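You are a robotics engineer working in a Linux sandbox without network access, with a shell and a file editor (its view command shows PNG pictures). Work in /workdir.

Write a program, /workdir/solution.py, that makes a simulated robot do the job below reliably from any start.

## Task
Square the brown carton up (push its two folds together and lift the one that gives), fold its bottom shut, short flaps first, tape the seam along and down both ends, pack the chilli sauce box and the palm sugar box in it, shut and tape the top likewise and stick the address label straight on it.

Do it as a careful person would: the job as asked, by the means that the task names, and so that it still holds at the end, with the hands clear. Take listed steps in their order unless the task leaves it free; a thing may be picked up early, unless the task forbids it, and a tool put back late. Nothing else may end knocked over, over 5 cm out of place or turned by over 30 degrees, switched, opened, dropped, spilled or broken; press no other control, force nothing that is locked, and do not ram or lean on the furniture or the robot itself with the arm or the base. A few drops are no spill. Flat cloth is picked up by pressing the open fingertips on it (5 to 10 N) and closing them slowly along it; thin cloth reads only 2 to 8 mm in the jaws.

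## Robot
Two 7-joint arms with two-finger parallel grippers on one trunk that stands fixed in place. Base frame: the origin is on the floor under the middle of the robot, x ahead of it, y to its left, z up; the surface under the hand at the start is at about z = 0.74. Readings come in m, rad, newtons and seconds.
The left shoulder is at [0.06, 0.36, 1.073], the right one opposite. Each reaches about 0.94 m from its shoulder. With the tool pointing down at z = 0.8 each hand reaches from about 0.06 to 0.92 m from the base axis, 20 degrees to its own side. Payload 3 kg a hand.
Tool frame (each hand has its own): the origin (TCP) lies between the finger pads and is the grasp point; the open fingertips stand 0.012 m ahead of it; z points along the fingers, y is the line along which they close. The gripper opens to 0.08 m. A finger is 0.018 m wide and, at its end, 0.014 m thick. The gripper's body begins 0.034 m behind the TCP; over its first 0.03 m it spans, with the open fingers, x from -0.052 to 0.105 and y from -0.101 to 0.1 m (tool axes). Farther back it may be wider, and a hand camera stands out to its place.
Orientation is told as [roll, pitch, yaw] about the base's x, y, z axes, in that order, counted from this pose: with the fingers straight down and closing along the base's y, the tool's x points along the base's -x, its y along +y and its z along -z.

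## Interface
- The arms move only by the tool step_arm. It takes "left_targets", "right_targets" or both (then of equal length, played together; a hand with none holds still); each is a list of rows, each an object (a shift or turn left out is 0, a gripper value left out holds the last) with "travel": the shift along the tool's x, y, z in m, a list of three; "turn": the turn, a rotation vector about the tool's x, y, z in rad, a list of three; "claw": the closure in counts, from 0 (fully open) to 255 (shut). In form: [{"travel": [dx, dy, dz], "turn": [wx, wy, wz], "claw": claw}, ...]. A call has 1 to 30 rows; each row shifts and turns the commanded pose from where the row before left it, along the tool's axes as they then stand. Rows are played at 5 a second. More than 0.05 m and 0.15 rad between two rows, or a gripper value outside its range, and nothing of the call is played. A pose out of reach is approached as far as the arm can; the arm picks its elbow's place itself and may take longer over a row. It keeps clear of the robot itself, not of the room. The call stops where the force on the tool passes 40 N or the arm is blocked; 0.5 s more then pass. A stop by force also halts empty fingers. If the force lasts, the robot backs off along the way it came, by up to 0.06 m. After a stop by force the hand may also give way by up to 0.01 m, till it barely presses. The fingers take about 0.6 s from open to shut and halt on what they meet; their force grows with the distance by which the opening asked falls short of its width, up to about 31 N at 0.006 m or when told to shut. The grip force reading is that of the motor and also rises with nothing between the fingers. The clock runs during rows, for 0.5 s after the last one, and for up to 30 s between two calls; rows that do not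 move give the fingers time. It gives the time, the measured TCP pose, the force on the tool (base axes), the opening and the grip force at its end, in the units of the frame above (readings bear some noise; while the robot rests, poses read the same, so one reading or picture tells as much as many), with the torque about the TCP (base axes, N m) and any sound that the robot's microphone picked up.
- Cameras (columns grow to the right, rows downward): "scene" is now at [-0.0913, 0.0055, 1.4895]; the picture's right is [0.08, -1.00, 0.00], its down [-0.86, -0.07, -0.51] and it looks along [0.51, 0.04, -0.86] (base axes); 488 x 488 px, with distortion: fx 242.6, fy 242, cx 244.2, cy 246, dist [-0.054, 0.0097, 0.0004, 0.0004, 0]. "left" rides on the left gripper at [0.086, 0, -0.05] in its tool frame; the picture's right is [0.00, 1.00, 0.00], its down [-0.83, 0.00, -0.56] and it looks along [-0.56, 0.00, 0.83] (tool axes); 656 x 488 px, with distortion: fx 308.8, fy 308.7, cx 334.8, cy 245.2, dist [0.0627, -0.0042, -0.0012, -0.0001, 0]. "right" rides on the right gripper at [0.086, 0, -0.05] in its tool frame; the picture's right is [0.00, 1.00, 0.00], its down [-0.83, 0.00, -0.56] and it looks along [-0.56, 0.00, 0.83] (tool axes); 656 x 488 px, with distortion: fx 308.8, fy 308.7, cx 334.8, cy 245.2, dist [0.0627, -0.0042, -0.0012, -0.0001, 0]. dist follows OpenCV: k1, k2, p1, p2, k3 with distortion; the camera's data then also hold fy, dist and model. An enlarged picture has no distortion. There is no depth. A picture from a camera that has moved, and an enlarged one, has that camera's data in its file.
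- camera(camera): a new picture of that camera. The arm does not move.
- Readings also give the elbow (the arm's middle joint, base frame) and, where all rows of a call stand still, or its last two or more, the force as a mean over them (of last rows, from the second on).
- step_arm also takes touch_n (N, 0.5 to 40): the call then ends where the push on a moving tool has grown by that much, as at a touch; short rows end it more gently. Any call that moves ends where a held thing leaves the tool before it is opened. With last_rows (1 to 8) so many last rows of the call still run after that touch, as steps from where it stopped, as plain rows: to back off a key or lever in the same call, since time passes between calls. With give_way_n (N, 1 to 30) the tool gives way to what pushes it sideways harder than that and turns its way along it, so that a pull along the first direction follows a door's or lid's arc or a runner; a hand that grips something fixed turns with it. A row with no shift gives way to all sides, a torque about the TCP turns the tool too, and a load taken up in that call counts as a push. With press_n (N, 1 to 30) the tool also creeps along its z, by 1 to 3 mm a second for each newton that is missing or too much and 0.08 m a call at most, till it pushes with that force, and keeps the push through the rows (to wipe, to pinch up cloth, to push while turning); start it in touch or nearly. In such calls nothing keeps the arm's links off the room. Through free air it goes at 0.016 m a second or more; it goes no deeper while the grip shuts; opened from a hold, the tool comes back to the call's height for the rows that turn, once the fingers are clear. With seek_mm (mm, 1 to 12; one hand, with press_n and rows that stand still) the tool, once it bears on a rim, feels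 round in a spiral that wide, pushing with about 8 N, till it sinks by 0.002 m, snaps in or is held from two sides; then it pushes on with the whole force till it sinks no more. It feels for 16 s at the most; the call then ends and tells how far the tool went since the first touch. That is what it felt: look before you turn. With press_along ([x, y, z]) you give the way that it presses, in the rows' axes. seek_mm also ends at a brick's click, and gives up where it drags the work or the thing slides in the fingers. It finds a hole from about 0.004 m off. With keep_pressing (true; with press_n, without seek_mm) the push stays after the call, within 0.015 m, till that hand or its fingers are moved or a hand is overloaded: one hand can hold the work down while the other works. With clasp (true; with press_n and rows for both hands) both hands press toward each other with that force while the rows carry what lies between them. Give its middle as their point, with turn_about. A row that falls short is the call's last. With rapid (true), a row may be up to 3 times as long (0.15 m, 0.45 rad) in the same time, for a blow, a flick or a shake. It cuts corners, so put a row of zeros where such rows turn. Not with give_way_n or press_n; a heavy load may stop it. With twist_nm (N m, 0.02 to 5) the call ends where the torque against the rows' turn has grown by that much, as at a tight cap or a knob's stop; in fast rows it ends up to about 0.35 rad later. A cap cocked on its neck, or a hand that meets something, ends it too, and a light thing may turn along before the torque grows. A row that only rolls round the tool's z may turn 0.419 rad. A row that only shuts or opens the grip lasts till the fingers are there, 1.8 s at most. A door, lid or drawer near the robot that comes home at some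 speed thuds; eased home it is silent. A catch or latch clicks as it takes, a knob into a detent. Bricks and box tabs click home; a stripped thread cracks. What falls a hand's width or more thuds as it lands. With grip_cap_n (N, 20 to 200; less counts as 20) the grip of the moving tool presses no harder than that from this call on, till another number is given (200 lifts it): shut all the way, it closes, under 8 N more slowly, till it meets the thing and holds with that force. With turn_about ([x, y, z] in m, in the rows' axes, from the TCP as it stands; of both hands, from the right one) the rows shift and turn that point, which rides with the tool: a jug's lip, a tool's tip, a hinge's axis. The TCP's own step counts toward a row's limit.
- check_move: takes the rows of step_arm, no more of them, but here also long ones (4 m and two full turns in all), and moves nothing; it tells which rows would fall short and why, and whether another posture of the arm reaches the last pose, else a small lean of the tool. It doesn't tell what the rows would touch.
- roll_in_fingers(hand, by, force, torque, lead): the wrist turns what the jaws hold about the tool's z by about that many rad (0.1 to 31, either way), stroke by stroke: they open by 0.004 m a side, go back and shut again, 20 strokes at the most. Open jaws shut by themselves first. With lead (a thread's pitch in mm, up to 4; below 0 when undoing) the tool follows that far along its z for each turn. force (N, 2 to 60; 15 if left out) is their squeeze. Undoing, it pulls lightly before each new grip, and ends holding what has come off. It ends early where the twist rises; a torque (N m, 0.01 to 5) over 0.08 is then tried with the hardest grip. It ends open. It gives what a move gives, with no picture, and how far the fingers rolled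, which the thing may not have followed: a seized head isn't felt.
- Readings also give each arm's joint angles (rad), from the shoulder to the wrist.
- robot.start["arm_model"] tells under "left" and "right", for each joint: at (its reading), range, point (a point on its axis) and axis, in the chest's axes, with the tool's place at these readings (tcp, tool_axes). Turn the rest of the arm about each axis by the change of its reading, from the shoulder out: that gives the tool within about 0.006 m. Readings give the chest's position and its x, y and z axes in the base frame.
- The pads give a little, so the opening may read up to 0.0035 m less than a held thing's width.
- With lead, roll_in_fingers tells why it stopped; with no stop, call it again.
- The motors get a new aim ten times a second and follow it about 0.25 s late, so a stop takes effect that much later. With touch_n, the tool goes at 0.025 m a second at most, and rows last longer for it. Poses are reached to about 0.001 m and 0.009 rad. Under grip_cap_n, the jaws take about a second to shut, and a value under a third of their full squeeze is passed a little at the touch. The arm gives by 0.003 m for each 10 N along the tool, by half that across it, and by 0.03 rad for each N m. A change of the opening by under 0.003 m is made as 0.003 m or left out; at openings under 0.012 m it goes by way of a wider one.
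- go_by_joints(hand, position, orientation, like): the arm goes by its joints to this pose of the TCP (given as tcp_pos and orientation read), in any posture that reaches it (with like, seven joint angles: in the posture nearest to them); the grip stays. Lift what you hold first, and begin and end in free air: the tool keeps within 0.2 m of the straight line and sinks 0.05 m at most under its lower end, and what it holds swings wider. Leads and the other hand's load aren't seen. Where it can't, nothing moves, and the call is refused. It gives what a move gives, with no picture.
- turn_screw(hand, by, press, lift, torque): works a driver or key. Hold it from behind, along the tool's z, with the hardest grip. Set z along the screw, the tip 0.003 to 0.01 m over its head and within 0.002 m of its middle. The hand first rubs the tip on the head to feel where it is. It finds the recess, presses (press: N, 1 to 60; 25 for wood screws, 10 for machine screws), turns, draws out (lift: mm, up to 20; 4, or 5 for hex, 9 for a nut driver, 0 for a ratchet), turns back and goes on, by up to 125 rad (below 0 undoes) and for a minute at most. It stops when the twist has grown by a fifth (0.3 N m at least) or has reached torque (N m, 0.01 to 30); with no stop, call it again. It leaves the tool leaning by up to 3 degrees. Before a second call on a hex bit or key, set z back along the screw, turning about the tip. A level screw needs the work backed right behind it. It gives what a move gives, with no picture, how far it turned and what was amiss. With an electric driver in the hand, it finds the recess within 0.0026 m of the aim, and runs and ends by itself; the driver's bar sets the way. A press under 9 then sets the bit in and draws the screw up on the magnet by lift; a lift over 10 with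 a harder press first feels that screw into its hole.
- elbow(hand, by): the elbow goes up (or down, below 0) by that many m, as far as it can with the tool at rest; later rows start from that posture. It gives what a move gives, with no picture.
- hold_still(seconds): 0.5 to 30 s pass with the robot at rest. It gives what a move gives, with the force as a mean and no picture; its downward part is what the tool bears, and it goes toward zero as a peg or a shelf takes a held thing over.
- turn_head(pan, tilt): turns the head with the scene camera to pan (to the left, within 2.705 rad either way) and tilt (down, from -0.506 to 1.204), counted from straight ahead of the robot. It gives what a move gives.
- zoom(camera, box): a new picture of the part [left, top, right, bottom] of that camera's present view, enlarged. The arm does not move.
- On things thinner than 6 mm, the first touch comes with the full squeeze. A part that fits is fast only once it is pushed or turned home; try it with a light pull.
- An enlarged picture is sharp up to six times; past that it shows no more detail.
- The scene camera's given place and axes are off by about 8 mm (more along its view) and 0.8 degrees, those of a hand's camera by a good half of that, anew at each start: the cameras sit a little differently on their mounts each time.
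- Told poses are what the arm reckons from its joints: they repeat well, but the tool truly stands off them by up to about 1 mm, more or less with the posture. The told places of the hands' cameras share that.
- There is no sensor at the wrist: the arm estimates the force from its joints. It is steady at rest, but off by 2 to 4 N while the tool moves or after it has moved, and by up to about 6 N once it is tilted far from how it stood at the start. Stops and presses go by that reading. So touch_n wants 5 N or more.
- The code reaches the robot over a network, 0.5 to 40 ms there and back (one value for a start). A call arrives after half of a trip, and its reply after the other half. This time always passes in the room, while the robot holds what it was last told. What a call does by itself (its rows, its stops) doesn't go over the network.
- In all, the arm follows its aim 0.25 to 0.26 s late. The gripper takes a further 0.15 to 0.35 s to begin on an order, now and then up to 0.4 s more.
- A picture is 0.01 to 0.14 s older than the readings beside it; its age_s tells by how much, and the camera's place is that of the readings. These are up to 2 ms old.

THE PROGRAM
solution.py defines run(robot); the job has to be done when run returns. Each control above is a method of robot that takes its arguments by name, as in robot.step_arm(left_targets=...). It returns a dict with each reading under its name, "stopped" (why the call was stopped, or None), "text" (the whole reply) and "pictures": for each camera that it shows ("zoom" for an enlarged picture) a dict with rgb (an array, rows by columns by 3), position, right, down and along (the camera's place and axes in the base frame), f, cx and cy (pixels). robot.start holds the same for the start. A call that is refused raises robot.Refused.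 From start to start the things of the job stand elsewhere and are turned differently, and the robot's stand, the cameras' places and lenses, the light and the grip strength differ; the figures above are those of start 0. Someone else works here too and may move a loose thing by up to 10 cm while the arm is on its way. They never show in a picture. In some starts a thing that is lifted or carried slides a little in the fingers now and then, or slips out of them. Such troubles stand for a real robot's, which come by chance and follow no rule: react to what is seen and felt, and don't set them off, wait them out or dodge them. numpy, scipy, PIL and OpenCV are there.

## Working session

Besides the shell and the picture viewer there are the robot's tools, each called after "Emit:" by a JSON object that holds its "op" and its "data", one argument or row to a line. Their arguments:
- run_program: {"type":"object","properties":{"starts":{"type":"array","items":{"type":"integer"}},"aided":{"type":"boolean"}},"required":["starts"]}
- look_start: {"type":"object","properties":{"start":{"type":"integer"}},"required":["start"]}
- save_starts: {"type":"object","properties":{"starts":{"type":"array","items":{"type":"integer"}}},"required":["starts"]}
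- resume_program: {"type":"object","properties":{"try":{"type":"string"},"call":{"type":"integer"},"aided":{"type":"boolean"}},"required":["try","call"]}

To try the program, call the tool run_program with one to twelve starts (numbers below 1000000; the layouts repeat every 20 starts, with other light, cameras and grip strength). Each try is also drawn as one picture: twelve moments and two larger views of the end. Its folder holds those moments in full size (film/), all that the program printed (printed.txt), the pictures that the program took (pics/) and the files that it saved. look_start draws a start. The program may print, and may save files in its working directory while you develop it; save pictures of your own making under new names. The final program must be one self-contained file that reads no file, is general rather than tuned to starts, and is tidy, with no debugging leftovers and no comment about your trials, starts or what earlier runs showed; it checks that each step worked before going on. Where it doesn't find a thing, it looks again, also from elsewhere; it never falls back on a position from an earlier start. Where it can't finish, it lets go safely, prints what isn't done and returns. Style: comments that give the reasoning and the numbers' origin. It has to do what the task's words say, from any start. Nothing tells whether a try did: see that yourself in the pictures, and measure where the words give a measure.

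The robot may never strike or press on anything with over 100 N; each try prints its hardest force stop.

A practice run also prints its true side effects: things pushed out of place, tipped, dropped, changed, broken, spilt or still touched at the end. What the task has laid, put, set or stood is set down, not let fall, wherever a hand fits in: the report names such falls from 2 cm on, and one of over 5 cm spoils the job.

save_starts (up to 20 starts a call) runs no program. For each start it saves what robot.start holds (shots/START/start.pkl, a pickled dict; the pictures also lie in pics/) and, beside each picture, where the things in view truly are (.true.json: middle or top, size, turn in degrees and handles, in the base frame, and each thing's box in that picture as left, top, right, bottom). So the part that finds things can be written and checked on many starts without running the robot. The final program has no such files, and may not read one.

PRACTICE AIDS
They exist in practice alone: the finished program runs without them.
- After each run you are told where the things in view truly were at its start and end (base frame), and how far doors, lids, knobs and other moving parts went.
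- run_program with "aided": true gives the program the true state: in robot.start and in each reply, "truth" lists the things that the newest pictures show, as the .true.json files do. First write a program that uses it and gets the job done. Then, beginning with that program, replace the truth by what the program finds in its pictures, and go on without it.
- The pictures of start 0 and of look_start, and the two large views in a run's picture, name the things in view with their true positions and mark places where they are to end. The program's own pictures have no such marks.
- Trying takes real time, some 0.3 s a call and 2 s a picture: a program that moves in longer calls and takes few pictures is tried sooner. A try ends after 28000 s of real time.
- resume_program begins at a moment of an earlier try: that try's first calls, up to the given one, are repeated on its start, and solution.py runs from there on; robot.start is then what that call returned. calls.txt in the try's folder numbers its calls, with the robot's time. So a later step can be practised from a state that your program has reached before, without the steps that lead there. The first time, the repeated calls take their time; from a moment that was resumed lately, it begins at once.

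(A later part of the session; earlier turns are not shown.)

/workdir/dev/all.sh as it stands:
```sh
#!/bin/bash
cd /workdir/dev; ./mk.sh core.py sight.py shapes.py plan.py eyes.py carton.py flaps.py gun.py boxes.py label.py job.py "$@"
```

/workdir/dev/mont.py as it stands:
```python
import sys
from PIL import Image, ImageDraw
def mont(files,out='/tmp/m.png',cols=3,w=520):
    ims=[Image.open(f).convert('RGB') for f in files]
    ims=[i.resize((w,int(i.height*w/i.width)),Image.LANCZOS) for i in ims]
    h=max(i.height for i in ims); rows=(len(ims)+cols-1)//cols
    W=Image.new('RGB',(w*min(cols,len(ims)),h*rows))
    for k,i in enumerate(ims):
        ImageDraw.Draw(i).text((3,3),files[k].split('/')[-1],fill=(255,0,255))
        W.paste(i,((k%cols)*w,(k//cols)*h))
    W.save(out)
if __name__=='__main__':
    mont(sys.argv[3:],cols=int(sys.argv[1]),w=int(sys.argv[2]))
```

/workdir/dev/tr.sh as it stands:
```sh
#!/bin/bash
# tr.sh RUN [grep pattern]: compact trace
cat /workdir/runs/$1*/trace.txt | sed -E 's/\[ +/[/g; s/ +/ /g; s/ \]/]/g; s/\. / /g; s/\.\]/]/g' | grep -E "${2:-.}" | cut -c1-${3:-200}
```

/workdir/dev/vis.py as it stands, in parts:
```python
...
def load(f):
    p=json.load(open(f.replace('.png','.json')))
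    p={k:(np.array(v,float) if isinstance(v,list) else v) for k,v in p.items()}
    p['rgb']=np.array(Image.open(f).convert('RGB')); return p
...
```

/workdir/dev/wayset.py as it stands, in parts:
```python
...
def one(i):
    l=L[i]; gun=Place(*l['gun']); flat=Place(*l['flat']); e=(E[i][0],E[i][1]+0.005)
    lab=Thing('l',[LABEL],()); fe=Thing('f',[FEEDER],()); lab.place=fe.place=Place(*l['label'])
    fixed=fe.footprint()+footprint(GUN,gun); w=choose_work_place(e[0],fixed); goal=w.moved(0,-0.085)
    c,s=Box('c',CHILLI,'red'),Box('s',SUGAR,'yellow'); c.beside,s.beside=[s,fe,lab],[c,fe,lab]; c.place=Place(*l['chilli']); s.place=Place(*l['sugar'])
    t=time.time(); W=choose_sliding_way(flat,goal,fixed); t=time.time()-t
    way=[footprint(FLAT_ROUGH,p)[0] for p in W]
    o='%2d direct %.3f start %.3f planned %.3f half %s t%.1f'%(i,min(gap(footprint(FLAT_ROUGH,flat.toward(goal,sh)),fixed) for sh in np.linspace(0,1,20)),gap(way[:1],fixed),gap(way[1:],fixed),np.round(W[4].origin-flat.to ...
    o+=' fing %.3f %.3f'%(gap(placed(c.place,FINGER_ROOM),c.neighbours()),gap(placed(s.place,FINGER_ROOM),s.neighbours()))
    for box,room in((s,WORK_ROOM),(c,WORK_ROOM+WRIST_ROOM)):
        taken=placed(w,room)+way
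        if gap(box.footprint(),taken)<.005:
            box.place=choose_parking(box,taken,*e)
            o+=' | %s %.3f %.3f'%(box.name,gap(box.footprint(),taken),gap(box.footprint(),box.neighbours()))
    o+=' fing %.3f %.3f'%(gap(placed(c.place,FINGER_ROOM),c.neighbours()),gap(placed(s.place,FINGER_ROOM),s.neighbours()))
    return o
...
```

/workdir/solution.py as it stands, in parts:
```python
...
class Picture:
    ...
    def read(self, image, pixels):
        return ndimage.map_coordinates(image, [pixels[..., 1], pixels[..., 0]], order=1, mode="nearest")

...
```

```bash
cd /workdir/dev && ./tr.sh 099_start418 '^#' | head -8; python3 -c "
import pickle; L=pickle.load(open('layouts.pkl','rb')); print(L[18]); print(L[17])"; rm -f /tmp/m.png; ls ../runs/099_start418/pics | head -12 | tr '\n' ' '; python3 mont.py 2 600 $(ls ../runs/099_start418/pics/*zoom.png | head -1) $(ls ../runs/099_start417/pics/*zoom.png | head -1)
```

```text
# STEP 0 make room for the carton call 0
# find carton (0.5288, -0.2384, -28.3 deg) err 7.3 6.9 -0.3 0.87
# calibrate carton (0.5186, -0.2401, -28.2 deg) err -0.9 0.6 -0.2 edges 0.316 0.370
# find gun (0.6252, -0.5399, 1.9 deg) err 4.2 -0.0 -0.1 0.38
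# find label (0.6241, 0.0564, 7.2 deg) err -0.7 1.5 0.2 1.00
# find chilli (0.4592, 0.0907, -12.4 deg) err -0.7 -0.5 0.6 0.98
# find palm (0.5681, 0.2705, 57.1 deg) err 0.6 -1.9 0.1 0.99
# find carton (0.5186, -0.2399, -28.2 deg) err -1.0 0.8 -0.2 1.00
{'flat': (0.559, -0.166, -28.0), 'chilli': (0.46, 0.091, -13.0), 'sugar': (0.57, 0.27, -123.0), 'label': (0.625, 0.055, 7.0), 'gun': (0.621, -0.54, 2.0), 'edge': (0.31, 0.38), 'leaflet': (0.867, -0.207, 10.0)}
{'flat': (0.567, -0.235, 14.0), 'chilli': (0.446, 0.065, 100.0), 'sugar': (0.64, 0.181, 26.0), 'label': (0.64, 0.007, 17.0), 'gun': (0.574, -0.645, -8.0), 'edge': (0.35, 0.3), 'leaflet': None}
000_left.json 000_left.png 000_right.json 000_right.png 000_scene.json 000_scene.png 004_scene.json 004_scene.png 005_scene.json 005_scene.png 006_zoom.json 006_zoom.png 
```

View /tmp/m.png

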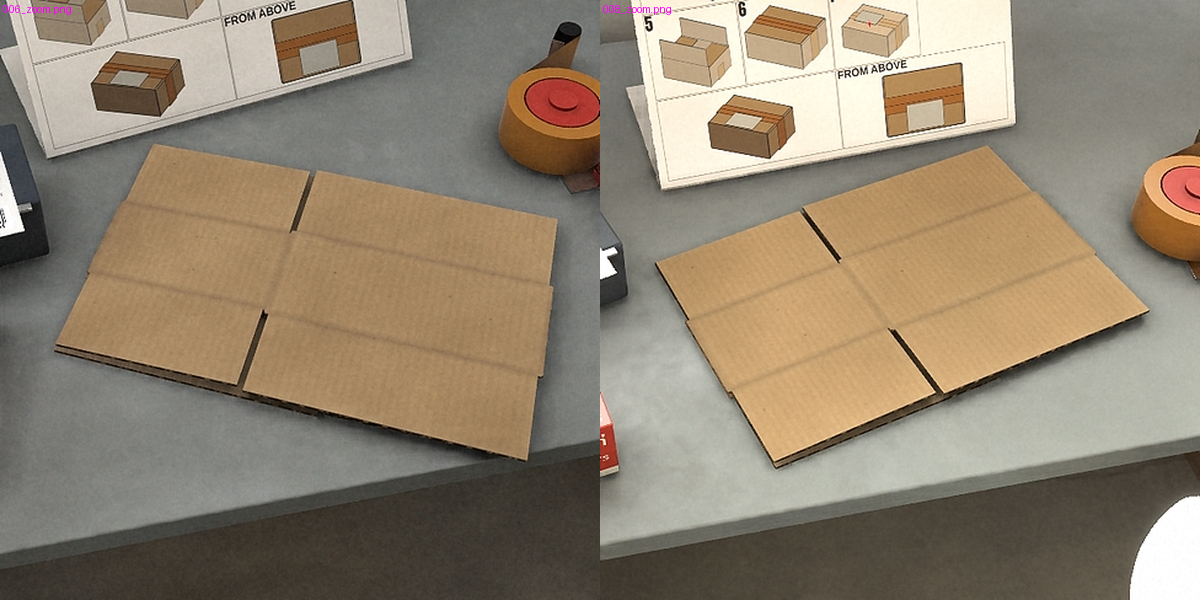

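```bash
cd /workdir/dev && sed -i "s/flat=Place(\*l\['flat'\]);/flat=Place(*l['flat']).moved(0,-0.085);/" wayset.py && python3 wayset.py && ./all.sh wrap.py && python3 -c "import ast;ast.parse(open('/workdir/solution.py').read())"
```

```text
 0 direct 0.080 start 0.087 planned 0.081 half [0. 0.] t0.1 fing 0.058 0.055 | c 0.133 0.027 fing 0.021 0.077
 1 direct 0.070 start 0.070 planned 0.074 half [0. 0.] t0.1 fing 0.038 0.046 | c 0.083 0.028 fing 0.033 0.046
 2 direct 0.040 start 0.070 planned 0.040 half [0. 0.] t0.1 fing 0.001 0.007 | s 0.035 0.045 | c 0.034 0.031 fing 0.092 0.055
 3 direct 0.015 start 0.071 planned 0.016 half [0. 0.] t0.1 fing 0.069 0.085 | s 0.029 0.086 | c 0.086 0.027 fing 0.019 0.007
 4 direct 0.009 start 0.068 planned 0.023 half [0. 0.] t0.1 fing 0.058 0.063 | s 0.025 0.117 | c 0.038 0.025 fing 0.041 0.075
 5 direct 0.040 start 0.047 planned 0.040 half [0. 0.] t0.1 fing 0.012 0.017 | s 0.029 0.030 | c 0.100 0.051 fing 0.018 0.017
 6 direct 0.018 start 0.031 planned 0.019 half [0. 0.] t0.1 fing 0.059 0.061 | s 0.026 0.051 | c 0.147 0.047 fing 0.015 0.051
 7 direct 0.035 start 0.035 planned 0.040 half [0. 0.] t0.1 fing -0.004 0.040 | s 0.028 0.045 | c 0.046 0.026 fing 0.029 -0.008
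 8 direct 0.023 start 0.023 planned 0.030 half [0. 0.] t0.1 fing 0.043 0.043 | s 0.032 0.037 | c 0.098 0.039 fing 0.015 0.065
 9 direct 0.014 start 0.068 planned 0.016 half [0. 0.] t0.1 fing 0.050 0.105 | s 0.028 0.112 | c 0.040 0.029 fing 0.018 0.065
10 direct -0.003 start 0.071 planned 0.015 half [-0.03  0.  ] t0.1 fing 0.085 0.034 | s 0.031 0.038 | c 0.114 0.006 fing 0.009 -0.028
11 direct 0.058 start 0.078 planned 0.058 half [0. 0.] t0.1 fing 0.059 0.141 | s 0.027 0.086 | c 0.130 0.040 fing 0.018 0.016
12 direct 0.012 start 0.012 planned 0.018 half [0. 0.] t0.1 fing 0.029 0.054 | s 0.026 0.044 | c 0.134 0.028 fing 0.023 0.022
13 direct 0.019 start 0.130 planned 0.022 half [0. 0.] t0.1 fing 0.060 -0.004 | s 0.036 0.037 | c 0.172 0.039 fing 0.017 0.015
14 direct -0.010 start 0.067 planned 0.020 half [-0.03 -0.03] t0.1 fing 0.053 0.069 | s 0.029 0.058 | c 0.130 0.025 fing 0.016 0.014
15 direct 0.021 start 0.021 planned 0.037 half [0. 0.] t0.1 fing 0.092 0.102 | s 0.025 0.088 | c 0.133 0.031 fing 0.023 0.022
16 direct 0.032 start 0.089 planned 0.032 half [0. 0.] t0.1 fing 0.013 0.000 | s 0.030 0.054 | c 0.113 0.027 fing 0.019 0.007
17 direct -0.002 start 0.037 planned 0.015 half [ 0.   -0.03] t0.1 fing 0.060 0.044 | c 0.210 0.030 fing 0.022 0.044
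18 direct -0.019 start 0.039 planned 0.017 half [ 0.   -0.03] t0.1 fing 0.077 0.106 | c 0.091 0.032 fing 0.023 -0.001
19 direct 0.001 start 0.001 planned 0.015 half [-0.03  0.03] t0.1 fing 0.051 0.036 | c 0.113 0.025 fing 0.022 0.018
1710 /workdir/solution.py
```

Emit:
{"op": "run_program", "data": {
  "starts": [400,410,411,418,419,414,505,508,509,512,515,516],
  "aided": true
}}

```text
start 400: the program ran to its end; ended at 1051 s after 604 calls; force stops 0; side effects: none; picture: runs/104_start400/film.png
truly, at the start (base frame, m): brown carton middle [0.43, -0.037, 0.742], turned -68.0 degrees; chilli sauce box middle [0.462, 0.191, 0.775], turned 8.0 degrees; brown carton inside top [0.388, -0.054, 0.828], turned -68.0 degrees; palm sugar box middle [0.472, 0.337, 0.765], turned -175.0 degrees; address label middle [0.646, 0.199, 0.815], turned -116.0 degrees; brown carton back top flap middle [0.581, -0.16, 0.752], turned to 0.0 degrees (shut 90.0, open 0.0); brown carton back wall middle [0.494, -0.195, 0.752], turned to 178.0 degrees (shut 90.0, open 0.0); brown carton front top flap middle [0.517, -0.002, 0.742], turned to 0.0 degrees (shut 90.0, open 0.0); brown carton left top flap middle [0.5, 0.029, 0.749], turned to 0.0 degrees (shut 90.0, open 0.0); brown carton back bottom flap middle [0.407, -0.23, 0.752], turned to 0.0 degrees (shut 90.0, open 0.0); brown carton left wall middle [0.417, -0.005, 0.749], turned to 2.0 degrees (shut 90.0, open 0.0); leaflet middle [0.78, -0.174, 0.873], turned -93.0 degrees; brown carton front bottom flap middle [0.343, -0.073, 0.742], turned to 0.0 degrees (shut 90.0, open 0.0); brown carton left bottom flap middle [0.333, -0.039, 0.749], turned to 0.0 degrees (shut 90.0, open 0.0); label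 feeder middle [0.67, 0.188, 0.777], turned -116.0 degrees
truly, at the end (base frame, m): brown carton middle [0.55, -0.058, 0.792], turned -76.0 degrees; address label middle [0.511, -0.077, 0.845], turned -166.0 degrees; red tape gun middle [0.591, -0.507, 0.769], turned 15.0 degrees; brown carton left wall middle [0.436, 0.038, 0.792], turned to 89.0 degrees (shut 90.0, open 0.0); brown carton left top flap middle [0.447, -0.004, 0.839], turned to 89.7 degrees (shut 90.0, open 0.0); label feeder middle [0.67, 0.187, 0.777], turned -116.0 degrees
truly, parts that move: brown carton back top flap turns from 90 (shut) to 0 (open) degrees: 0 at the start, -89.7 to 90.1 on the way, 89.9 at the end; brown carton back wall turns from 90 (shut) to 0 (open) degrees: 178 at the start, 45 to 178 on the way, 91 at the end; brown carton front top flap turns from 90 (shut) to 0 (open) degrees: 0 at the start, -88.1 to 90.1 on the way, 90 at the end; brown carton left top flap turns from 90 (shut) to 0 (open) degrees: 0 at the start, 0 to 89.9 on the way, 89.7 at the end; brown carton back bottom flap turns from 90 (shut) to 0 (open) degrees: 0 at the start, -89.3 to 90.3 on the way, 90 at the end; brown carton left wall turns from 90 (shut) to 0 (open) degrees: 2 at the start, 2 to 135 on the way, 89 at the end; brown carton front bottom flap turns from 90 (shut) to 0 (open) degrees: 0 at the start, -2.3 to 90.3 on the way, 90 at the end; brown carton left bottom flap turns from 90 (shut) to 0 (open) degrees: 0 at the start, 0 to 90 on the way, 89.7 at the end
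SPY 158 strip fetch_gun:1545 stopped in row 13 (right hand): the held thing left the tool; the commanded pose is now the measured one []
TAPE NOT SEEN 182
SPY 194 lay_strip roll:1207 stopped in row 8 (right hand): the held thing left the tool; the commanded pose is now the measured one []
TAPE NOT SEEN 217
SPY 360  :0 stopped in row 5 (left hand): the held thing left the tool; the commanded pose is now the measured one []
NOT PACKED 362
SPY 471 strip put_gun:1146 stopped in row 23 (right hand): the held thing left the tool; the commanded pose is now the measured one []
label slant 0.22732289670040018
done t=1050 calls 604 real 3698

start 410: the program ran to its end; ended at 932 s after 535 calls; force stops 0; side effects: none; picture: runs/104_start410/film.png
truly, at the start (base frame, m): brown carton middle [0.605, -0.245, 0.742], turned -90.0 degrees; chilli sauce box middle [0.55, -0.04, 0.775], turned 2.0 degrees; brown carton inside top [0.56, -0.245, 0.828], turned -90.0 degrees; palm sugar box middle [0.616, 0.131, 0.765], turned -1.0 degrees; address label middle [0.725, 0.005, 0.815], turned -90.0 degrees; brown carton back bottom flap middle [0.511, -0.415, 0.752], turned to 0.0 degrees (shut 90.0, open 0.0); brown carton back wall middle [0.605, -0.415, 0.752], turned to 178.0 degrees (shut 90.0, open 0.0); label feeder middle [0.751, 0.005, 0.777], turned -90.0 degrees; brown carton front bottom flap middle [0.511, -0.245, 0.742], turned to 0.0 degrees (shut 90.0, open 0.0); brown carton left bottom flap middle [0.515, -0.21, 0.749], turned to 0.0 degrees (shut 90.0, open 0.0); brown carton back top flap middle [0.699, -0.415, 0.752], turned to 0.0 degrees (shut 90.0, open 0.0); brown carton left wall middle [0.605, -0.21, 0.749], turned to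 2.0 degrees (shut 90.0, open 0.0); brown carton front top flap middle [0.699, -0.245, 0.742], turned to 0.0 degrees (shut 90.0, open 0.0); brown carton left top flap middle [0.695, -0.21, 0.749], turned to 0.0 degrees (shut 90.0, open 0.0); red tape gun middle [0.624, -0.671, 0.769], turned 10.0 degrees; jar lid middle [0.665, 0.47, 0.755], turned -90.0 degrees
truly, at the end (base frame, m): brown carton middle [0.643, -0.18, 0.792], turned -74.0 degrees; address label middle [0.606, -0.188, 0.845], turned -165.0 degrees; brown carton right top flap middle [0.582, -0.275, 0.839], turned to 89.7 degrees (shut 90.0, open 0.0); brown carton right wall middle [0.592, -0.317, 0.792], turned to 91.9 degrees (shut 90.0, open 0.0); jar lid middle [0.665, 0.47, 0.755], turned -90.0 degrees; brown carton back top flap middle [0.516, -0.209, 0.843], turned to 89.8 degrees (shut 90.0, open 0.0); red tape gun middle [0.625, -0.672, 0.769], turned 8.0 degrees
truly, parts that move: brown carton back bottom flap turns from 90 (shut) to 0 (open) degrees: 0 at the start, -87.8 to 90 on the way, 90 at the end; brown carton back wall turns from 90 (shut) to 0 (open) degrees: 178 at the start, 45 to 178 on the way, 88.1 at the end; brown carton front bottom flap turns from 90 (shut) to 0 (open) degrees: 0 at the start, -2.7 to 90 on the way, 90 at the end; brown carton left bottom flap turns from 90 (shut) to 0 (open) degrees: 0 at the start, 0 to 89.7 on the way, 89.7 at the end; brown carton back top flap turns from 90 (shut) to 0 (open) degrees: 0 at the start, -89.3 to 90 on the way, 89.8 at the end; brown carton left wall turns from 90 (shut) to 0 (open) degrees: 2 at the start, 2 to 135 on the way, 91.9 at the end; brown carton front top flap turns from 90 (shut) to 0 (open) degrees: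 0 at the start, -88.6 to 90 on the way, 89.9 at the end; brown carton left top flap turns from 90 (shut) to 0 (open) degrees: 0 at the start, 0 to 89.7 on the way, 89.7 at the end
SPY 255 strip put_gun:1146 stopped in row 30 (right hand): the held thing left the tool; the commanded pose is now the measured one []
label slant 0.6699734541263922
done t=932 calls 535 real 1753

start 411: the program ran to its end; ended at 901 s after 510 calls; force stops 0; side effects: none; picture: runs/104_start411/film.png
truly, at the start (base frame, m): brown carton middle [0.553, -0.16, 0.742], turned -76.0 degrees; chilli sauce box middle [0.554, 0.027, 0.775], turned -5.0 degrees; brown carton inside top [0.51, -0.171, 0.828], turned -76.0 degrees; palm sugar box middle [0.564, 0.216, 0.765], turned -96.0 degrees; address label middle [0.763, 0.015, 0.815], turned -74.0 degrees; brown carton back bottom flap middle [0.503, -0.348, 0.752], turned to 0.0 degrees (shut 90.0, open 0.0); brown carton back wall middle [0.594, -0.325, 0.752], turned to 178.0 degrees (shut 90.0, open 0.0); brown carton front bottom flap middle [0.462, -0.183, 0.742], turned to 0.0 degrees (shut 90.0, open 0.0); brown carton left bottom flap middle [0.457, -0.148, 0.749], turned to 0.0 degrees (shut 90.0, open 0.0); brown carton left wall middle [0.545, -0.126, 0.749], turned to 2.0 degrees (shut 90.0, open 0.0); brown carton back top flap middle [0.685, -0.303, 0.752], turned to 0.0 degrees (shut 90.0, open 0.0); brown carton front top flap middle [0.644, -0.138, 0.742], turned to 0.0 degrees (shut 90.0, open 0.0); brown carton left top flap middle [0.632, -0.105, 0.749], turned to 0.0 degrees (shut 90.0, open 0.0); label feeder middle [0.788, 0.022, 0.777], turned -74.0 degrees
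truly, at the end (base frame, m): brown carton middle [0.643, -0.219, 0.792], turned -80.0 degrees; address label middle [0.603, -0.235, 0.845], turned -169.0 degrees; brown carton right top flap middle [0.571, -0.315, 0.839], turned to 89.7 degrees (shut 90.0, open 0.0); brown carton right wall middle [0.58, -0.357, 0.792], turned to 87.7 degrees (shut 90.0, open 0.0); brown carton back top flap middle [0.516, -0.249, 0.843], turned to 89.9 degrees (shut 90.0, open 0.0); brown carton back wall middle [0.474, -0.256, 0.792], turned to 92.3 degrees (shut 90.0, open 0.0); brown carton front top flap middle [0.601, -0.227, 0.843], turned to 89.9 degrees (shut 90.0, open 0.0)
truly, parts that move: brown carton back bottom flap turns from 90 (shut) to 0 (open) degrees: 0 at the start, -87.8 to 90 on the way, 90 at the end; brown carton back wall turns from 90 (shut) to 0 (open) degrees: 178 at the start, 45.1 to 178 on the way, 92.3 at the end; brown carton front bottom flap turns from 90 (shut) to 0 (open) degrees: 0 at the start, -1.5 to 90 on the way, 90 at the end; brown carton left bottom flap turns from 90 (shut) to 0 (open) degrees: 0 at the start, 0 to 89.7 on the way, 89.7 at the end; brown carton left wall turns from 90 (shut) to 0 (open) degrees: 2 at the start, 2 to 134.9 on the way, 87.7 at the end; brown carton back top flap turns from 90 (shut) to 0 (open) degrees: 0 at the start, -89.9 to 90.1 on the way, 89.9 at the end; brown carton front top flap turns from 90 (shut) to 0 (open) degrees: 0 at the start, -88.1 to 90.2 on the way, 89.9 at the end; brown carton left top flap turns from 90 (shut) to 0 (open) degrees: 0 at the start, 0 to 89.9 on the way, 89.7 at the end
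label slant 0.44500039829624427
done t=901 calls 510 real 1720

start 418: the program ran to its end; ended at 979 s after 543 calls; force stops 0; side effects: none; picture: runs/104_start418/film.png
truly, at the start (base frame, m): brown carton middle [0.559, -0.166, 0.742], turned -118.0 degrees; chilli sauce box middle [0.46, 0.091, 0.775], turned -13.0 degrees; brown carton inside top [0.52, -0.145, 0.828], turned -118.0 degrees; palm sugar box middle [0.57, 0.27, 0.765], turned -123.0 degrees; address label middle [0.625, 0.055, 0.815], turned -83.0 degrees; brown carton back top flap middle [0.56, -0.36, 0.752], turned to 0.0 degrees (shut 90.0, open 0.0); brown carton back wall middle [0.478, -0.315, 0.752], turned to 178.0 degrees (shut 90.0, open 0.0); brown carton front top flap middle [0.641, -0.211, 0.742], turned to 0.0 degrees (shut 90.0, open 0.0); brown carton back bottom flap middle [0.395, -0.271, 0.752], turned to 0.0 degrees (shut 90.0, open 0.0); label feeder middle [0.651, 0.059, 0.777], turned -83.0 degrees; brown carton left top flap middle [0.655, -0.178, 0.749], turned to 0.0 degrees (shut 90.0, open 0.0); brown carton left wall middle [0.576, -0.135, 0.749], turned to 2.0 degrees (shut 90.0, open 0.0); brown carton front bottom flap middle [0.476, -0.121, 0.742], turned to 0.0 degrees (shut 90.0, open 0.0); red tape gun middle [0.621, -0.54, 0.769], turned 2.0 degrees; brown carton left bottom flap middle [0.497, -0.092, 0.749], turned to 0.0 degrees (shut 90.0, open 0.0); leaflet middle [0.867, -0.207, 0.873], turned -80.0 degrees
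truly, at the end (base frame, m): brown carton middle [0.537, -0.147, 0.792], turned -77.0 degrees; address label middle [0.5, -0.165, 0.845], turned -166.0 degrees; brown carton right top flap middle [0.47, -0.245, 0.839], turned to 89.7 degrees (shut 90.0, open 0.0); brown carton right wall middle [0.48, -0.287, 0.792], turned to 88.8 degrees (shut 90.0, open 0.0); red tape gun middle [0.625, -0.539, 0.769], turned 2.0 degrees; jar lid middle [0.565, 0.57, 0.755], turned -90.0 degrees
truly, parts that move: brown carton back top flap turns from 90 (shut) to 0 (open) degrees: 0 at the start, -89 to 90.3 on the way, 89.8 at the end; brown carton back wall turns from 90 (shut) to 0 (open) degrees: 178 at the start, 45 to 178 on the way, 91.2 at the end; brown carton front top flap turns from 90 (shut) to 0 (open) degrees: 0 at the start, -89.7 to 90.2 on the way, 89.9 at the end; brown carton back bottom flap turns from 90 (shut) to 0 (open) degrees: 0 at the start, -88.7 to 90 on the way, 90 at the end; brown carton left top flap turns from 90 (shut) to 0 (open) degrees: 0 at the start, 0 to 90.1 on the way, 89.7 at the end; brown carton left wall turns from 90 (shut) to 0 (open) degrees: 2 at the start, 2 to 135 on the way, 88.8 at the end; brown carton front bottom flap turns from 90 (shut) to 0 (open) degrees: 0 at the start, -3 to 90 on the way, 90 at the end; brown carton left bottom flap turns from 90 (shut) to 0 (open) degrees: 0 at the start, 0 to 89.8 on the way, 89.7 at the end
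SPY 221 lay_strip roll:1207 stopped in row 6 (right hand): the held thing left the tool; the commanded pose is now the measured one []
TAPE NOT SEEN 244
SPY 477 strip put_gun:1146 stopped in row 3 (right hand): the held thing left the tool; the commanded pose is now the measured one []
SPY 477 strip put_gun:1146 ['heard: thud']
label slant 0.5882327483975587
done t=979 calls 543 real 2925

start 419: the program ran to its end; ended at 876 s after 503 calls; force stops 0; side effects: none; picture: runs/104_start419/film.png
truly, at the start (base frame, m): brown carton middle [0.515, -0.264, 0.742], turned -78.0 degrees; chilli sauce box middle [0.398, -0.048, 0.775], turned -36.0 degrees; brown carton inside top [0.471, -0.273, 0.828], turned -78.0 degrees; palm sugar box middle [0.468, 0.145, 0.765], turned -18.0 degrees; address label middle [0.556, 0.016, 0.815], turned -86.0 degrees; label feeder middle [0.582, 0.018, 0.777], turned -86.0 degrees; brown carton back bottom flap middle [0.457, -0.449, 0.752], turned to 0.0 degrees (shut 90.0, open 0.0); brown carton back wall middle [0.549, -0.43, 0.752], turned to 178.0 degrees (shut 90.0, open 0.0); brown carton back top flap middle [0.641, -0.411, 0.752], turned to 0.0 degrees (shut 90.0, open 0.0); brown carton front bottom flap middle [0.423, -0.283, 0.742], turned to 0.0 degrees (shut 90.0, open 0.0); brown carton left bottom flap middle [0.42, -0.248, 0.749], turned to 0.0 degrees (shut 90.0, open 0.0); brown carton left wall middle [0.508, -0.229, 0.749], turned to 2.0 degrees (shut 90.0, open 0.0); red tape gun middle [0.522, -0.624, 0.769], turned 13.0 degrees; brown carton front top flap middle [0.607, -0.245, 0.742], turned to 0.0 degrees (shut 90.0, open 0.0); brown carton left top flap middle [0.596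, -0.211, 0.749], turned to 0.0 degrees (shut 90.0, open 0.0); leaflet middle [0.83, -0.256, 0.873], turned -77.0 degrees
truly, at the end (base frame, m): brown carton middle [0.532, -0.211, 0.792], turned -71.0 degrees; address label middle [0.496, -0.232, 0.845], turned -160.0 degrees; brown carton right top flap middle [0.475, -0.316, 0.839], turned to 89.8 degrees (shut 90.0, open 0.0); brown carton right wall middle [0.49, -0.356, 0.792], turned to 88.7 degrees (shut 90.0, open 0.0); jar lid middle [0.565, 0.47, 0.755], turned -90.0 degrees; red tape gun middle [0.527, -0.625, 0.769], turned 12.0 degrees; brown carton back top flap middle [0.41, -0.257, 0.843], turned to 90.1 degrees (shut 90.0, open 0.0); brown carton front top flap middle [0.491, -0.225, 0.843], turned to 90.1 degrees (shut 90.0, open 0.0); jar lid middle [0.565, 0.56, 0.755], turned -90.0 degrees; brown carton back wall middle [0.369, -0.271, 0.792], turned to 91.3 degrees (shut 90.0, open 0.0)
truly, parts that move: brown carton back bottom flap turns from 90 (shut) to 0 (open) degrees: 0 at the start, -87.6 to 90.3 on the way, 90 at the end; brown carton back wall turns from 90 (shut) to 0 (open) degrees: 178 at the start, 45.2 to 178 on the way, 91.3 at the end; brown carton back top flap turns from 90 (shut) to 0 (open) degrees: 0 at the start, -88.8 to 90.3 on the way, 90.1 at the end; brown carton front bottom flap turns from 90 (shut) to 0 (open) degrees: 0 at the start, -2.1 to 90.3 on the way, 90 at the end; brown carton left bottom flap turns from 90 (shut) to 0 (open) degrees: 0 at the start, 0 to 90.1 on the way, 89.7 at the end; brown carton left wall turns from 90 (shut) to 0 (open) degrees: 2 at the start, 2 to 134.8 on the way, 88.7 at the end; brown carton front top flap turns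 from 90 (shut) to 0 (open) degrees: 0 at the start, -88.3 to 90.3 on the way, 90.1 at the end; brown carton left top flap turns from 90 (shut) to 0 (open) degrees: 0 at the start, 0 to 90.5 on the way, 89.8 at the end
label slant 0.5040530480812464
done t=876 calls 503 real 1693

start 414: the program ran to its end; ended at 961 s after 531 calls; force stops 0; side effects: none; picture: runs/104_start414/film.png
truly, at the start (base frame, m): brown carton middle [0.586, -0.182, 0.742], turned -105.0 degrees; chilli sauce box middle [0.514, 0.034, 0.775], turned 23.0 degrees; brown carton inside top [0.543, -0.17, 0.828], turned -105.0 degrees; palm sugar box middle [0.476, 0.191, 0.765], turned -138.0 degrees; address label middle [0.704, 0.042, 0.815], turned -104.0 degrees; brown carton back bottom flap middle [0.45, -0.321, 0.752], turned to 0.0 degrees (shut 90.0, open 0.0); brown carton back wall middle [0.541, -0.345, 0.752], turned to 178.0 degrees (shut 90.0, open 0.0); brown carton front bottom flap middle [0.495, -0.157, 0.742], turned to 0.0 degrees (shut 90.0, open 0.0); brown carton left bottom flap middle [0.508, -0.124, 0.749], turned to 0.0 degrees (shut 90.0, open 0.0); brown carton left wall middle [0.595, -0.148, 0.749], turned to 2.0 degrees (shut 90.0, open 0.0); brown carton back top flap middle [0.631, -0.37, 0.752], turned to 0.0 degrees (shut 90.0, open 0.0); brown carton front top flap middle [0.676, -0.206, 0.742], turned to 0.0 degrees (shut 90.0, open 0.0); brown carton left top flap middle [0.682, -0.171, 0.749], turned to 0.0 degrees (shut 90.0, open 0.0); label feeder middle [0.73, 0.036, 0.777], turned -104.0 degrees
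truly, at the end (base frame, m): brown carton middle [0.59, -0.109, 0.792], turned -79.0 degrees; address label middle [0.55, -0.118, 0.845], turned -168.0 degrees; jar lid middle [0.615, 0.52, 0.755], turned -90.0 degrees; red tape gun middle [0.604, -0.652, 0.769], turned -16.0 degrees; brown carton right top flap middle [0.52, -0.206, 0.839], turned to 89.7 degrees (shut 90.0, open 0.0); brown carton right wall middle [0.53, -0.248, 0.792], turned to 87.8 degrees (shut 90.0, open 0.0); brown carton left wall middle [0.481, -0.01, 0.792], turned to 87.8 degrees (shut 90.0, open 0.0)
truly, parts that move: brown carton back bottom flap turns from 90 (shut) to 0 (open) degrees: 0 at the start, -89.9 to 90 on the way, 90 at the end; brown carton back wall turns from 90 (shut) to 0 (open) degrees: 178 at the start, 45 to 178 on the way, 92.2 at the end; brown carton front bottom flap turns from 90 (shut) to 0 (open) degrees: 0 at the start, -2.3 to 90 on the way, 90 at the end; brown carton left bottom flap turns from 90 (shut) to 0 (open) degrees: 0 at the start, 0 to 89.8 on the way, 89.7 at the end; brown carton left wall turns from 90 (shut) to 0 (open) degrees: 2 at the start, 2 to 135 on the way, 87.8 at the end; brown carton back top flap turns from 90 (shut) to 0 (open) degrees: 0 at the start, -88.3 to 89.8 on the way, 89.7 at the end; brown carton front top flap turns from 90 (shut) to 0 (open) degrees: 0 at the start, -88.9 to 89.6 on the way, 89.6 at the end; brown carton left top flap turns from 90 (shut) to 0 (open) degrees: 0 at the start, 0 to 89.7 on the way, 89.7 at the end
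label slant 0.09629212587375946
done t=961 calls 531 real 1731

start 505: the program ran to its end; ended at 908 s after 506 calls; force stops 0; side effects: none; picture: runs/104_start505/film.png
truly, at the start (base frame, m): brown carton middle [0.582, -0.121, 0.742], turned -85.0 degrees; chilli sauce box middle [0.558, 0.119, 0.775], turned 170.0 degrees; brown carton inside top [0.538, -0.124, 0.828], turned -85.0 degrees; palm sugar box middle [0.578, 0.225, 0.765], turned 10.0 degrees; address label middle [0.725, 0.155, 0.815], turned -90.0 degrees; brown carton back bottom flap middle [0.502, -0.298, 0.752], turned to 0.0 degrees (shut 90.0, open 0.0); brown carton back wall middle [0.596, -0.29, 0.752], turned to 178.0 degrees (shut 90.0, open 0.0); brown carton front bottom flap middle [0.489, -0.128, 0.742], turned to 0.0 degrees (shut 90.0, open 0.0); brown carton left bottom flap middle [0.49, -0.093, 0.749], turned to 0.0 degrees (shut 90.0, open 0.0); label feeder middle [0.751, 0.155, 0.777], turned -90.0 degrees; brown carton left wall middle [0.58, -0.086, 0.749], turned to 2.0 degrees (shut 90.0, open 0.0); brown carton back top flap middle [0.689, -0.283, 0.752], turned to 0.0 degrees (shut 90.0, open 0.0); brown carton front top flap middle [0.676, -0.113, 0.742], turned to 0.0 degrees (shut 90.0, open 0.0); brown carton left top flap middle [0.669, -0.079, 0.749], turned to 0.0 degrees (shut 90.0, open 0.0)
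truly, at the end (base frame, m): brown carton middle [0.635, -0.057, 0.792], turned -77.0 degrees; address label middle [0.595, -0.07, 0.845], turned -166.0 degrees; brown carton left wall middle [0.523, 0.039, 0.792], turned to 88.4 degrees (shut 90.0, open 0.0); red tape gun middle [0.627, -0.522, 0.769], turned 9.0 degrees; brown carton left top flap middle [0.534, -0.002, 0.839], turned to 89.7 degrees (shut 90.0, open 0.0)
truly, parts that move: brown carton back bottom flap turns from 90 (shut) to 0 (open) degrees: 0 at the start, -87.2 to 90.1 on the way, 90 at the end; brown carton back wall turns from 90 (shut) to 0 (open) degrees: 178 at the start, 45 to 178 on the way, 91.6 at the end; brown carton front bottom flap turns from 90 (shut) to 0 (open) degrees: 0 at the start, -2.4 to 90.1 on the way, 90 at the end; brown carton left bottom flap turns from 90 (shut) to 0 (open) degrees: 0 at the start, 0 to 89.8 on the way, 89.7 at the end; brown carton left wall turns from 90 (shut) to 0 (open) degrees: 2 at the start, 2 to 135 on the way, 88.4 at the end; brown carton back top flap turns from 90 (shut) to 0 (open) degrees: 0 at the start, -86.6 to 90 on the way, 89.8 at the end; brown carton front top flap turns from 90 (shut) to 0 (open) degrees: 0 at the start, -89.5 to 90 on the way, 89.9 at the end; brown carton left top flap turns from 90 (shut) to 0 (open) degrees: 0 at the start, 0 to 89.7 on the way, 89.7 at the end
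label slant 0.08247105874019667
done t=908 calls 506 real 1629

start 508: the program ran to its end; ended at 890 s after 516 calls; force stops 0; side effects: none; picture: runs/104_start508/film.png
truly, at the start (base frame, m): brown carton middle [0.575, -0.077, 0.742], turned -80.0 degrees; chilli sauce box middle [0.495, 0.137, 0.775], turned 1.0 degrees; brown carton inside top [0.532, -0.085, 0.828], turned -80.0 degrees; palm sugar box middle [0.519, 0.315, 0.765], turned 105.0 degrees; address label middle [0.658, 0.231, 0.815], turned -90.0 degrees; brown carton back wall middle [0.606, -0.245, 0.752], turned to 178.0 degrees (shut 90.0, open 0.0); brown carton back top flap middle [0.698, -0.228, 0.752], turned to 0.0 degrees (shut 90.0, open 0.0); brown carton back bottom flap middle [0.514, -0.261, 0.752], turned to 0.0 degrees (shut 90.0, open 0.0); brown carton front top flap middle [0.668, -0.061, 0.742], turned to 0.0 degrees (shut 90.0, open 0.0); brown carton left wall middle [0.569, -0.043, 0.749], turned to 2.0 degrees (shut 90.0, open 0.0); brown carton left top flap middle [0.658, -0.027, 0.749], turned to 0.0 degrees (shut 90.0, open 0.0); brown carton front bottom flap middle [0.483, -0.094, 0.742], turned to 0.0 degrees (shut 90.0, open 0.0); label feeder middle [0.684, 0.231, 0.777], turned -90.0 degrees; brown carton left bottom flap middle [0.481, -0.059, 0.749], turned to 0.0 degrees (shut 90.0, open 0.0); leaflet middle [0.92, -0.209, 0.873], turned -85.0 degrees; red tape gun middle [0.621, -0.462, 0.769], turned 30.0 degrees
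truly, at the end (base frame, m): brown carton middle [0.588, -0.016, 0.792], turned -76.0 degrees; address label middle [0.551, -0.032, 0.845], turned -166.0 degrees; brown carton left top flap middle [0.486, 0.038, 0.839], turned to 89.7 degrees (shut 90.0, open 0.0); brown carton left wall middle [0.475, 0.08, 0.792], turned to 88.8 degrees (shut 90.0, open 0.0); label feeder middle [0.684, 0.231, 0.777], turned -90.0 degrees; red tape gun middle [0.623, -0.463, 0.769], turned 28.0 degrees; brown carton front top flap middle [0.546, -0.026, 0.843], turned to 89.4 degrees (shut 90.0, open 0.0)
truly, parts that move: brown carton back wall turns from 90 (shut) to 0 (open) degrees: 178 at the start, 45 to 178 on the way, 91.2 at the end; brown carton back top flap turns from 90 (shut) to 0 (open) degrees: 0 at the start, -87.9 to 89.8 on the way, 89.7 at the end; brown carton back bottom flap turns from 90 (shut) to 0 (open) degrees: 0 at the start, -88 to 90 on the way, 90 at the end; brown carton front top flap turns from 90 (shut) to 0 (open) degrees: 0 at the start, -89.3 to 89.5 on the way, 89.4 at the end; brown carton left wall turns from 90 (shut) to 0 (open) degrees: 2 at the start, 2 to 135 on the way, 88.8 at the end; brown carton left top flap turns from 90 (shut) to 0 (open) degrees: 0 at the start, 0 to 90 on the way, 89.7 at the end; brown carton front bottom flap turns from 90 (shut) to 0 (open) degrees: 0 at the start, -1.2 to 90 on the way, 90 at the end; brown carton left bottom flap turns from 90 (shut) to 0 (open) degrees: 0 at the start, 0 to 89.7 on the way, 89.7 at the end
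label slant 0.3258042229025051
done t=890 calls 516 real 2756

start 509: the program ran to its end; ended at 246 s after 165 calls; force stops 2, the hardest at 40 N; side effects: none; picture: runs/104_start509/film.png
truly, at the start (base frame, m): brown carton middle [0.555, -0.145, 0.742], turned -90.0 degrees; chilli sauce box middle [0.461, 0.068, 0.775], turned -9.0 degrees; brown carton inside top [0.51, -0.145, 0.828], turned -90.0 degrees; palm sugar box middle [0.463, 0.253, 0.765], turned -133.0 degrees; address label middle [0.675, 0.105, 0.815], turned -90.0 degrees; label feeder middle [0.701, 0.105, 0.777], turned -90.0 degrees; brown carton back bottom flap middle [0.461, -0.315, 0.752], turned to 0.0 degrees (shut 90.0, open 0.0); brown carton front bottom flap middle [0.461, -0.145, 0.742], turned to 0.0 degrees (shut 90.0, open 0.0); brown carton left bottom flap middle [0.465, -0.11, 0.749], turned to 0.0 degrees (shut 90.0, open 0.0); brown carton back wall middle [0.555, -0.315, 0.752], turned to 178.0 degrees (shut 90.0, open 0.0); brown carton left wall middle [0.555, -0.11, 0.749], turned to 2.0 degrees (shut 90.0, open 0.0); brown carton back top flap middle [0.649, -0.315, 0.752], turned to 0.0 degrees (shut 90.0, open 0.0); brown carton left top flap middle [0.645, -0.11, 0.749], turned to 0.0 degrees (shut 90.0, open 0.0); brown carton front top flap middle [0.649, -0.145, 0.742], turned to 0.0 degrees (shut 90.0, open 0.0)
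truly, at the end (base frame, m): brown carton middle [0.473, -0.095, 0.876], turned -96.0 degrees; chilli sauce box middle [0.651, 0.254, 0.775], turned -30.0 degrees; palm sugar box middle [0.47, 0.287, 0.765], turned -180.0 degrees; address label middle [0.675, 0.105, 0.815], turned -90.0 degrees; brown carton right bottom flap middle [0.549, -0.189, 0.946], turned to 57.9 degrees (shut 90.0, open 0.0); brown carton left bottom flap middle [0.569, -0.019, 0.948], turned to 55.1 degrees (shut 90.0, open 0.0); red tape gun middle [0.574, -0.571, 0.769], turned 10.0 degrees; brown carton left wall middle [0.573, 0.016, 0.876], turned to 90.0 degrees (shut 90.0, open 0.0); brown carton right wall middle [0.545, -0.226, 0.876], turned to 90.0 degrees (shut 90.0, open 0.0); brown carton front bottom flap middle [0.476, -0.095, 0.97], turned to 4.1 degrees (shut 90.0, open 0.0)
truly, parts that move: brown carton back bottom flap turns from 90 (shut) to 0 (open) degrees: 0 at the start, -88 to 0 on the way, -42.2 at the end; brown carton front bottom flap turns from 90 (shut) to 0 (open) degrees: 0 at the start, -1.5 to 30.2 on the way, 4.1 at the end; brown carton left bottom flap turns from 90 (shut) to 0 (open) degrees: 0 at the start, 0 to 90.1 on the way, 55.1 at the end; brown carton back wall turns from 90 (shut) to 0 (open) degrees: 178 at the start, 45 to 178 on the way, 90 at the end; brown carton left wall turns from 90 (shut) to 0 (open) degrees: 2 at the start, 2 to 135 on the way, 90 at the end; brown carton back top flap turns from 90 (shut) to 0 (open) degrees: 0 at the start, -1.7 to 7.1 on the way, 1 at the end; brown carton left top flap turns from 90 (shut) to 0 (open) degrees: 0 at the start, 0 to 0 on the way, -0 at the end; brown carton front top flap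 turns from 90 (shut) to 0 (open) degrees: 0 at the start, -2.8 to 2 on the way, 0.1 at the end
SPY 157  shut_flaps:1054 stopped in row 4 (right hand): the force on the tool passed its limit at 40 N (the readings are from after the stop); the commanded pose is now the measured one ['stops so far: 1, the hardest at 40 N']
SPY 158  shut_flaps:1054 stopped in row 4 (right hand): the force on the tool passed its limit at 40 N (the readings are from after the stop); the commanded pose is now the measured one ['stops so far: 2, the hardest at 40 N']
TROUBLE call 158 stopped in row 4 (right hand): the force on the tool passed its limit at 40 N (the readings are from after the stop); the commanded pose is now the measured one [('<lambda>', 1436), ('shut', 1507), ('shut_flaps', 1054), ('bend', 187), ('move', 177), ('take', 200)]

start 512: the program ran to its end; ended at 178 s after 122 calls; force stops 1, the hardest at 50 N; side effects: kit carton is still touched; picture: runs/104_start512/film.png
truly, at the start (base frame, m): brown carton middle [0.454, -0.207, 0.742], turned -97.0 degrees; chilli sauce box middle [0.461, -0.003, 0.775], turned 173.0 degrees; brown carton inside top [0.409, -0.202, 0.828], turned -97.0 degrees; palm sugar box middle [0.499, 0.156, 0.765], turned -67.0 degrees; address label middle [0.642, 0.071, 0.815], turned -115.0 degrees; label feeder middle [0.665, 0.061, 0.777], turned -115.0 degrees; brown carton back wall middle [0.434, -0.376, 0.752], turned to 178.0 degrees (shut 90.0, open 0.0); brown carton back top flap middle [0.528, -0.387, 0.752], turned to 0.0 degrees (shut 90.0, open 0.0); brown carton front top flap middle [0.547, -0.218, 0.742], turned to 0.0 degrees (shut 90.0, open 0.0); brown carton left wall middle [0.458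, -0.172, 0.749], turned to 2.0 degrees (shut 90.0, open 0.0); brown carton back bottom flap middle [0.341, -0.365, 0.752], turned to 0.0 degrees (shut 90.0, open 0.0); brown carton left top flap middle [0.547, -0.182, 0.749], turned to 0.0 degrees (shut 90.0, open 0.0); brown carton front bottom flap middle [0.361, -0.196, 0.742], turned to 0.0 degrees (shut 90.0, open 0.0); brown carton left bottom flap middle [0.368, -0.162, 0.749], turned to 0.0 degrees (shut 90.0, open 0.0); red tape gun middle [0.569, -0.564, 0.769], turned 7.0 degrees
truly, at the end (base frame, m): brown carton middle [0.222, 0.35, 0.828], turned -17.0 degrees; chilli sauce box middle [0.686, 0.222, 0.775], turned 150.0 degrees; brown carton inside top [0.242, 0.262, 0.865], turned -17.0 degrees; palm sugar box middle [0.572, 0.238, 0.765], turned -66.0 degrees; address label middle [0.642, 0.071, 0.815], turned -115.0 degrees; brown carton back top flap middle [0.397, 0.309, 0.908], turned to 1.1 degrees (shut 90.0, open 0.0); brown carton left top flap middle [0.262, 0.384, 0.974], turned to 1.2 degrees (shut 90.0, open 0.0); brown carton back wall middle [0.342, 0.237, 0.883], turned to 107.7 degrees (shut 90.0, open 0.0); brown carton left wall middle [0.209, 0.316, 0.95], turned to 72.3 degrees (shut 90.0, open 0.0); brown carton front top flap middle [0.278, 0.421, 0.854], turned to 1.2 degrees (shut 90.0, open 0.0); brown carton right top flap middle [0.408, 0.339, 0.786], turned to 0.9 degrees (shut 90.0, open 0.0); brown carton back bottom flap middle [0.287, 0.165, 0.857], turned to -1.2 degrees (shut 90.0, open 0.0); brown carton left bottom flap middle [0.162, 0.249, 0.914], turned to 17.4 degrees (shut 90.0, open 0.0); brown carton right wall middle [0.355, 0.271, 0.761], turned to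 72.3 degrees (shut 90.0, open 0.0); brown carton front bottom flap middle [0.165, 0.28, 0.8], turned to -3.3 degrees (shut 90.0, open 0.0); brown carton right bottom flap middle [0.302, 0.203, 0.737], turned to 1.3 degrees (shut 90.0, open 0.0)
truly, parts that move: brown carton back wall turns from 90 (shut) to 0 (open) degrees: 178 at the start, 45 to 178 on the way, 107.7 at the end; brown carton back top flap turns from 90 (shut) to 0 (open) degrees: 0 at the start, -3.5 to 1.2 on the way, 1.1 at the end; brown carton front top flap turns from 90 (shut) to 0 (open) degrees: 0 at the start, 0 to 3.7 on the way, 1.2 at the end; brown carton left wall turns from 90 (shut) to 0 (open) degrees: 2 at the start, 2 to 135 on the way, 72.3 at the end; brown carton back bottom flap turns from 90 (shut) to 0 (open) degrees: 0 at the start, -3.8 to 0 on the way, -1.2 at the end; brown carton left top flap turns from 90 (shut) to 0 (open) degrees: 0 at the start, -0.1 to 1.2 on the way, 1.2 at the end; brown carton front bottom flap turns from 90 (shut) to 0 (open) degrees: 0 at the start, -3.3 to 0.1 on the way, -3.3 at the end; brown carton left bottom flap turns from 90 (shut) to 0 (open) degrees: 0 at the start, 0 to 46.2 on the way, 17.4 at the end
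SPY 115 see_carton withdraw:241 stopped (left hand): the force on the tool passed its limit at 50 N (the readings are from after the stop); the commanded pose is now the measured one ['stops so far: 1, the hardest at 50 N']
TROUBLE call 115 stopped (left hand): the force on the tool passed its limit at 50 N (the readings are from after the stop); the commanded pose is now the measured one [('square_up', 1502), ('see_carton', 1446), ('withdraw', 241), ('swing', 212), ('take', 200)]

start 515: the program ran to its end; ended at 1019 s after 570 calls; force stops 0; side effects: none; picture: runs/104_start515/film.png
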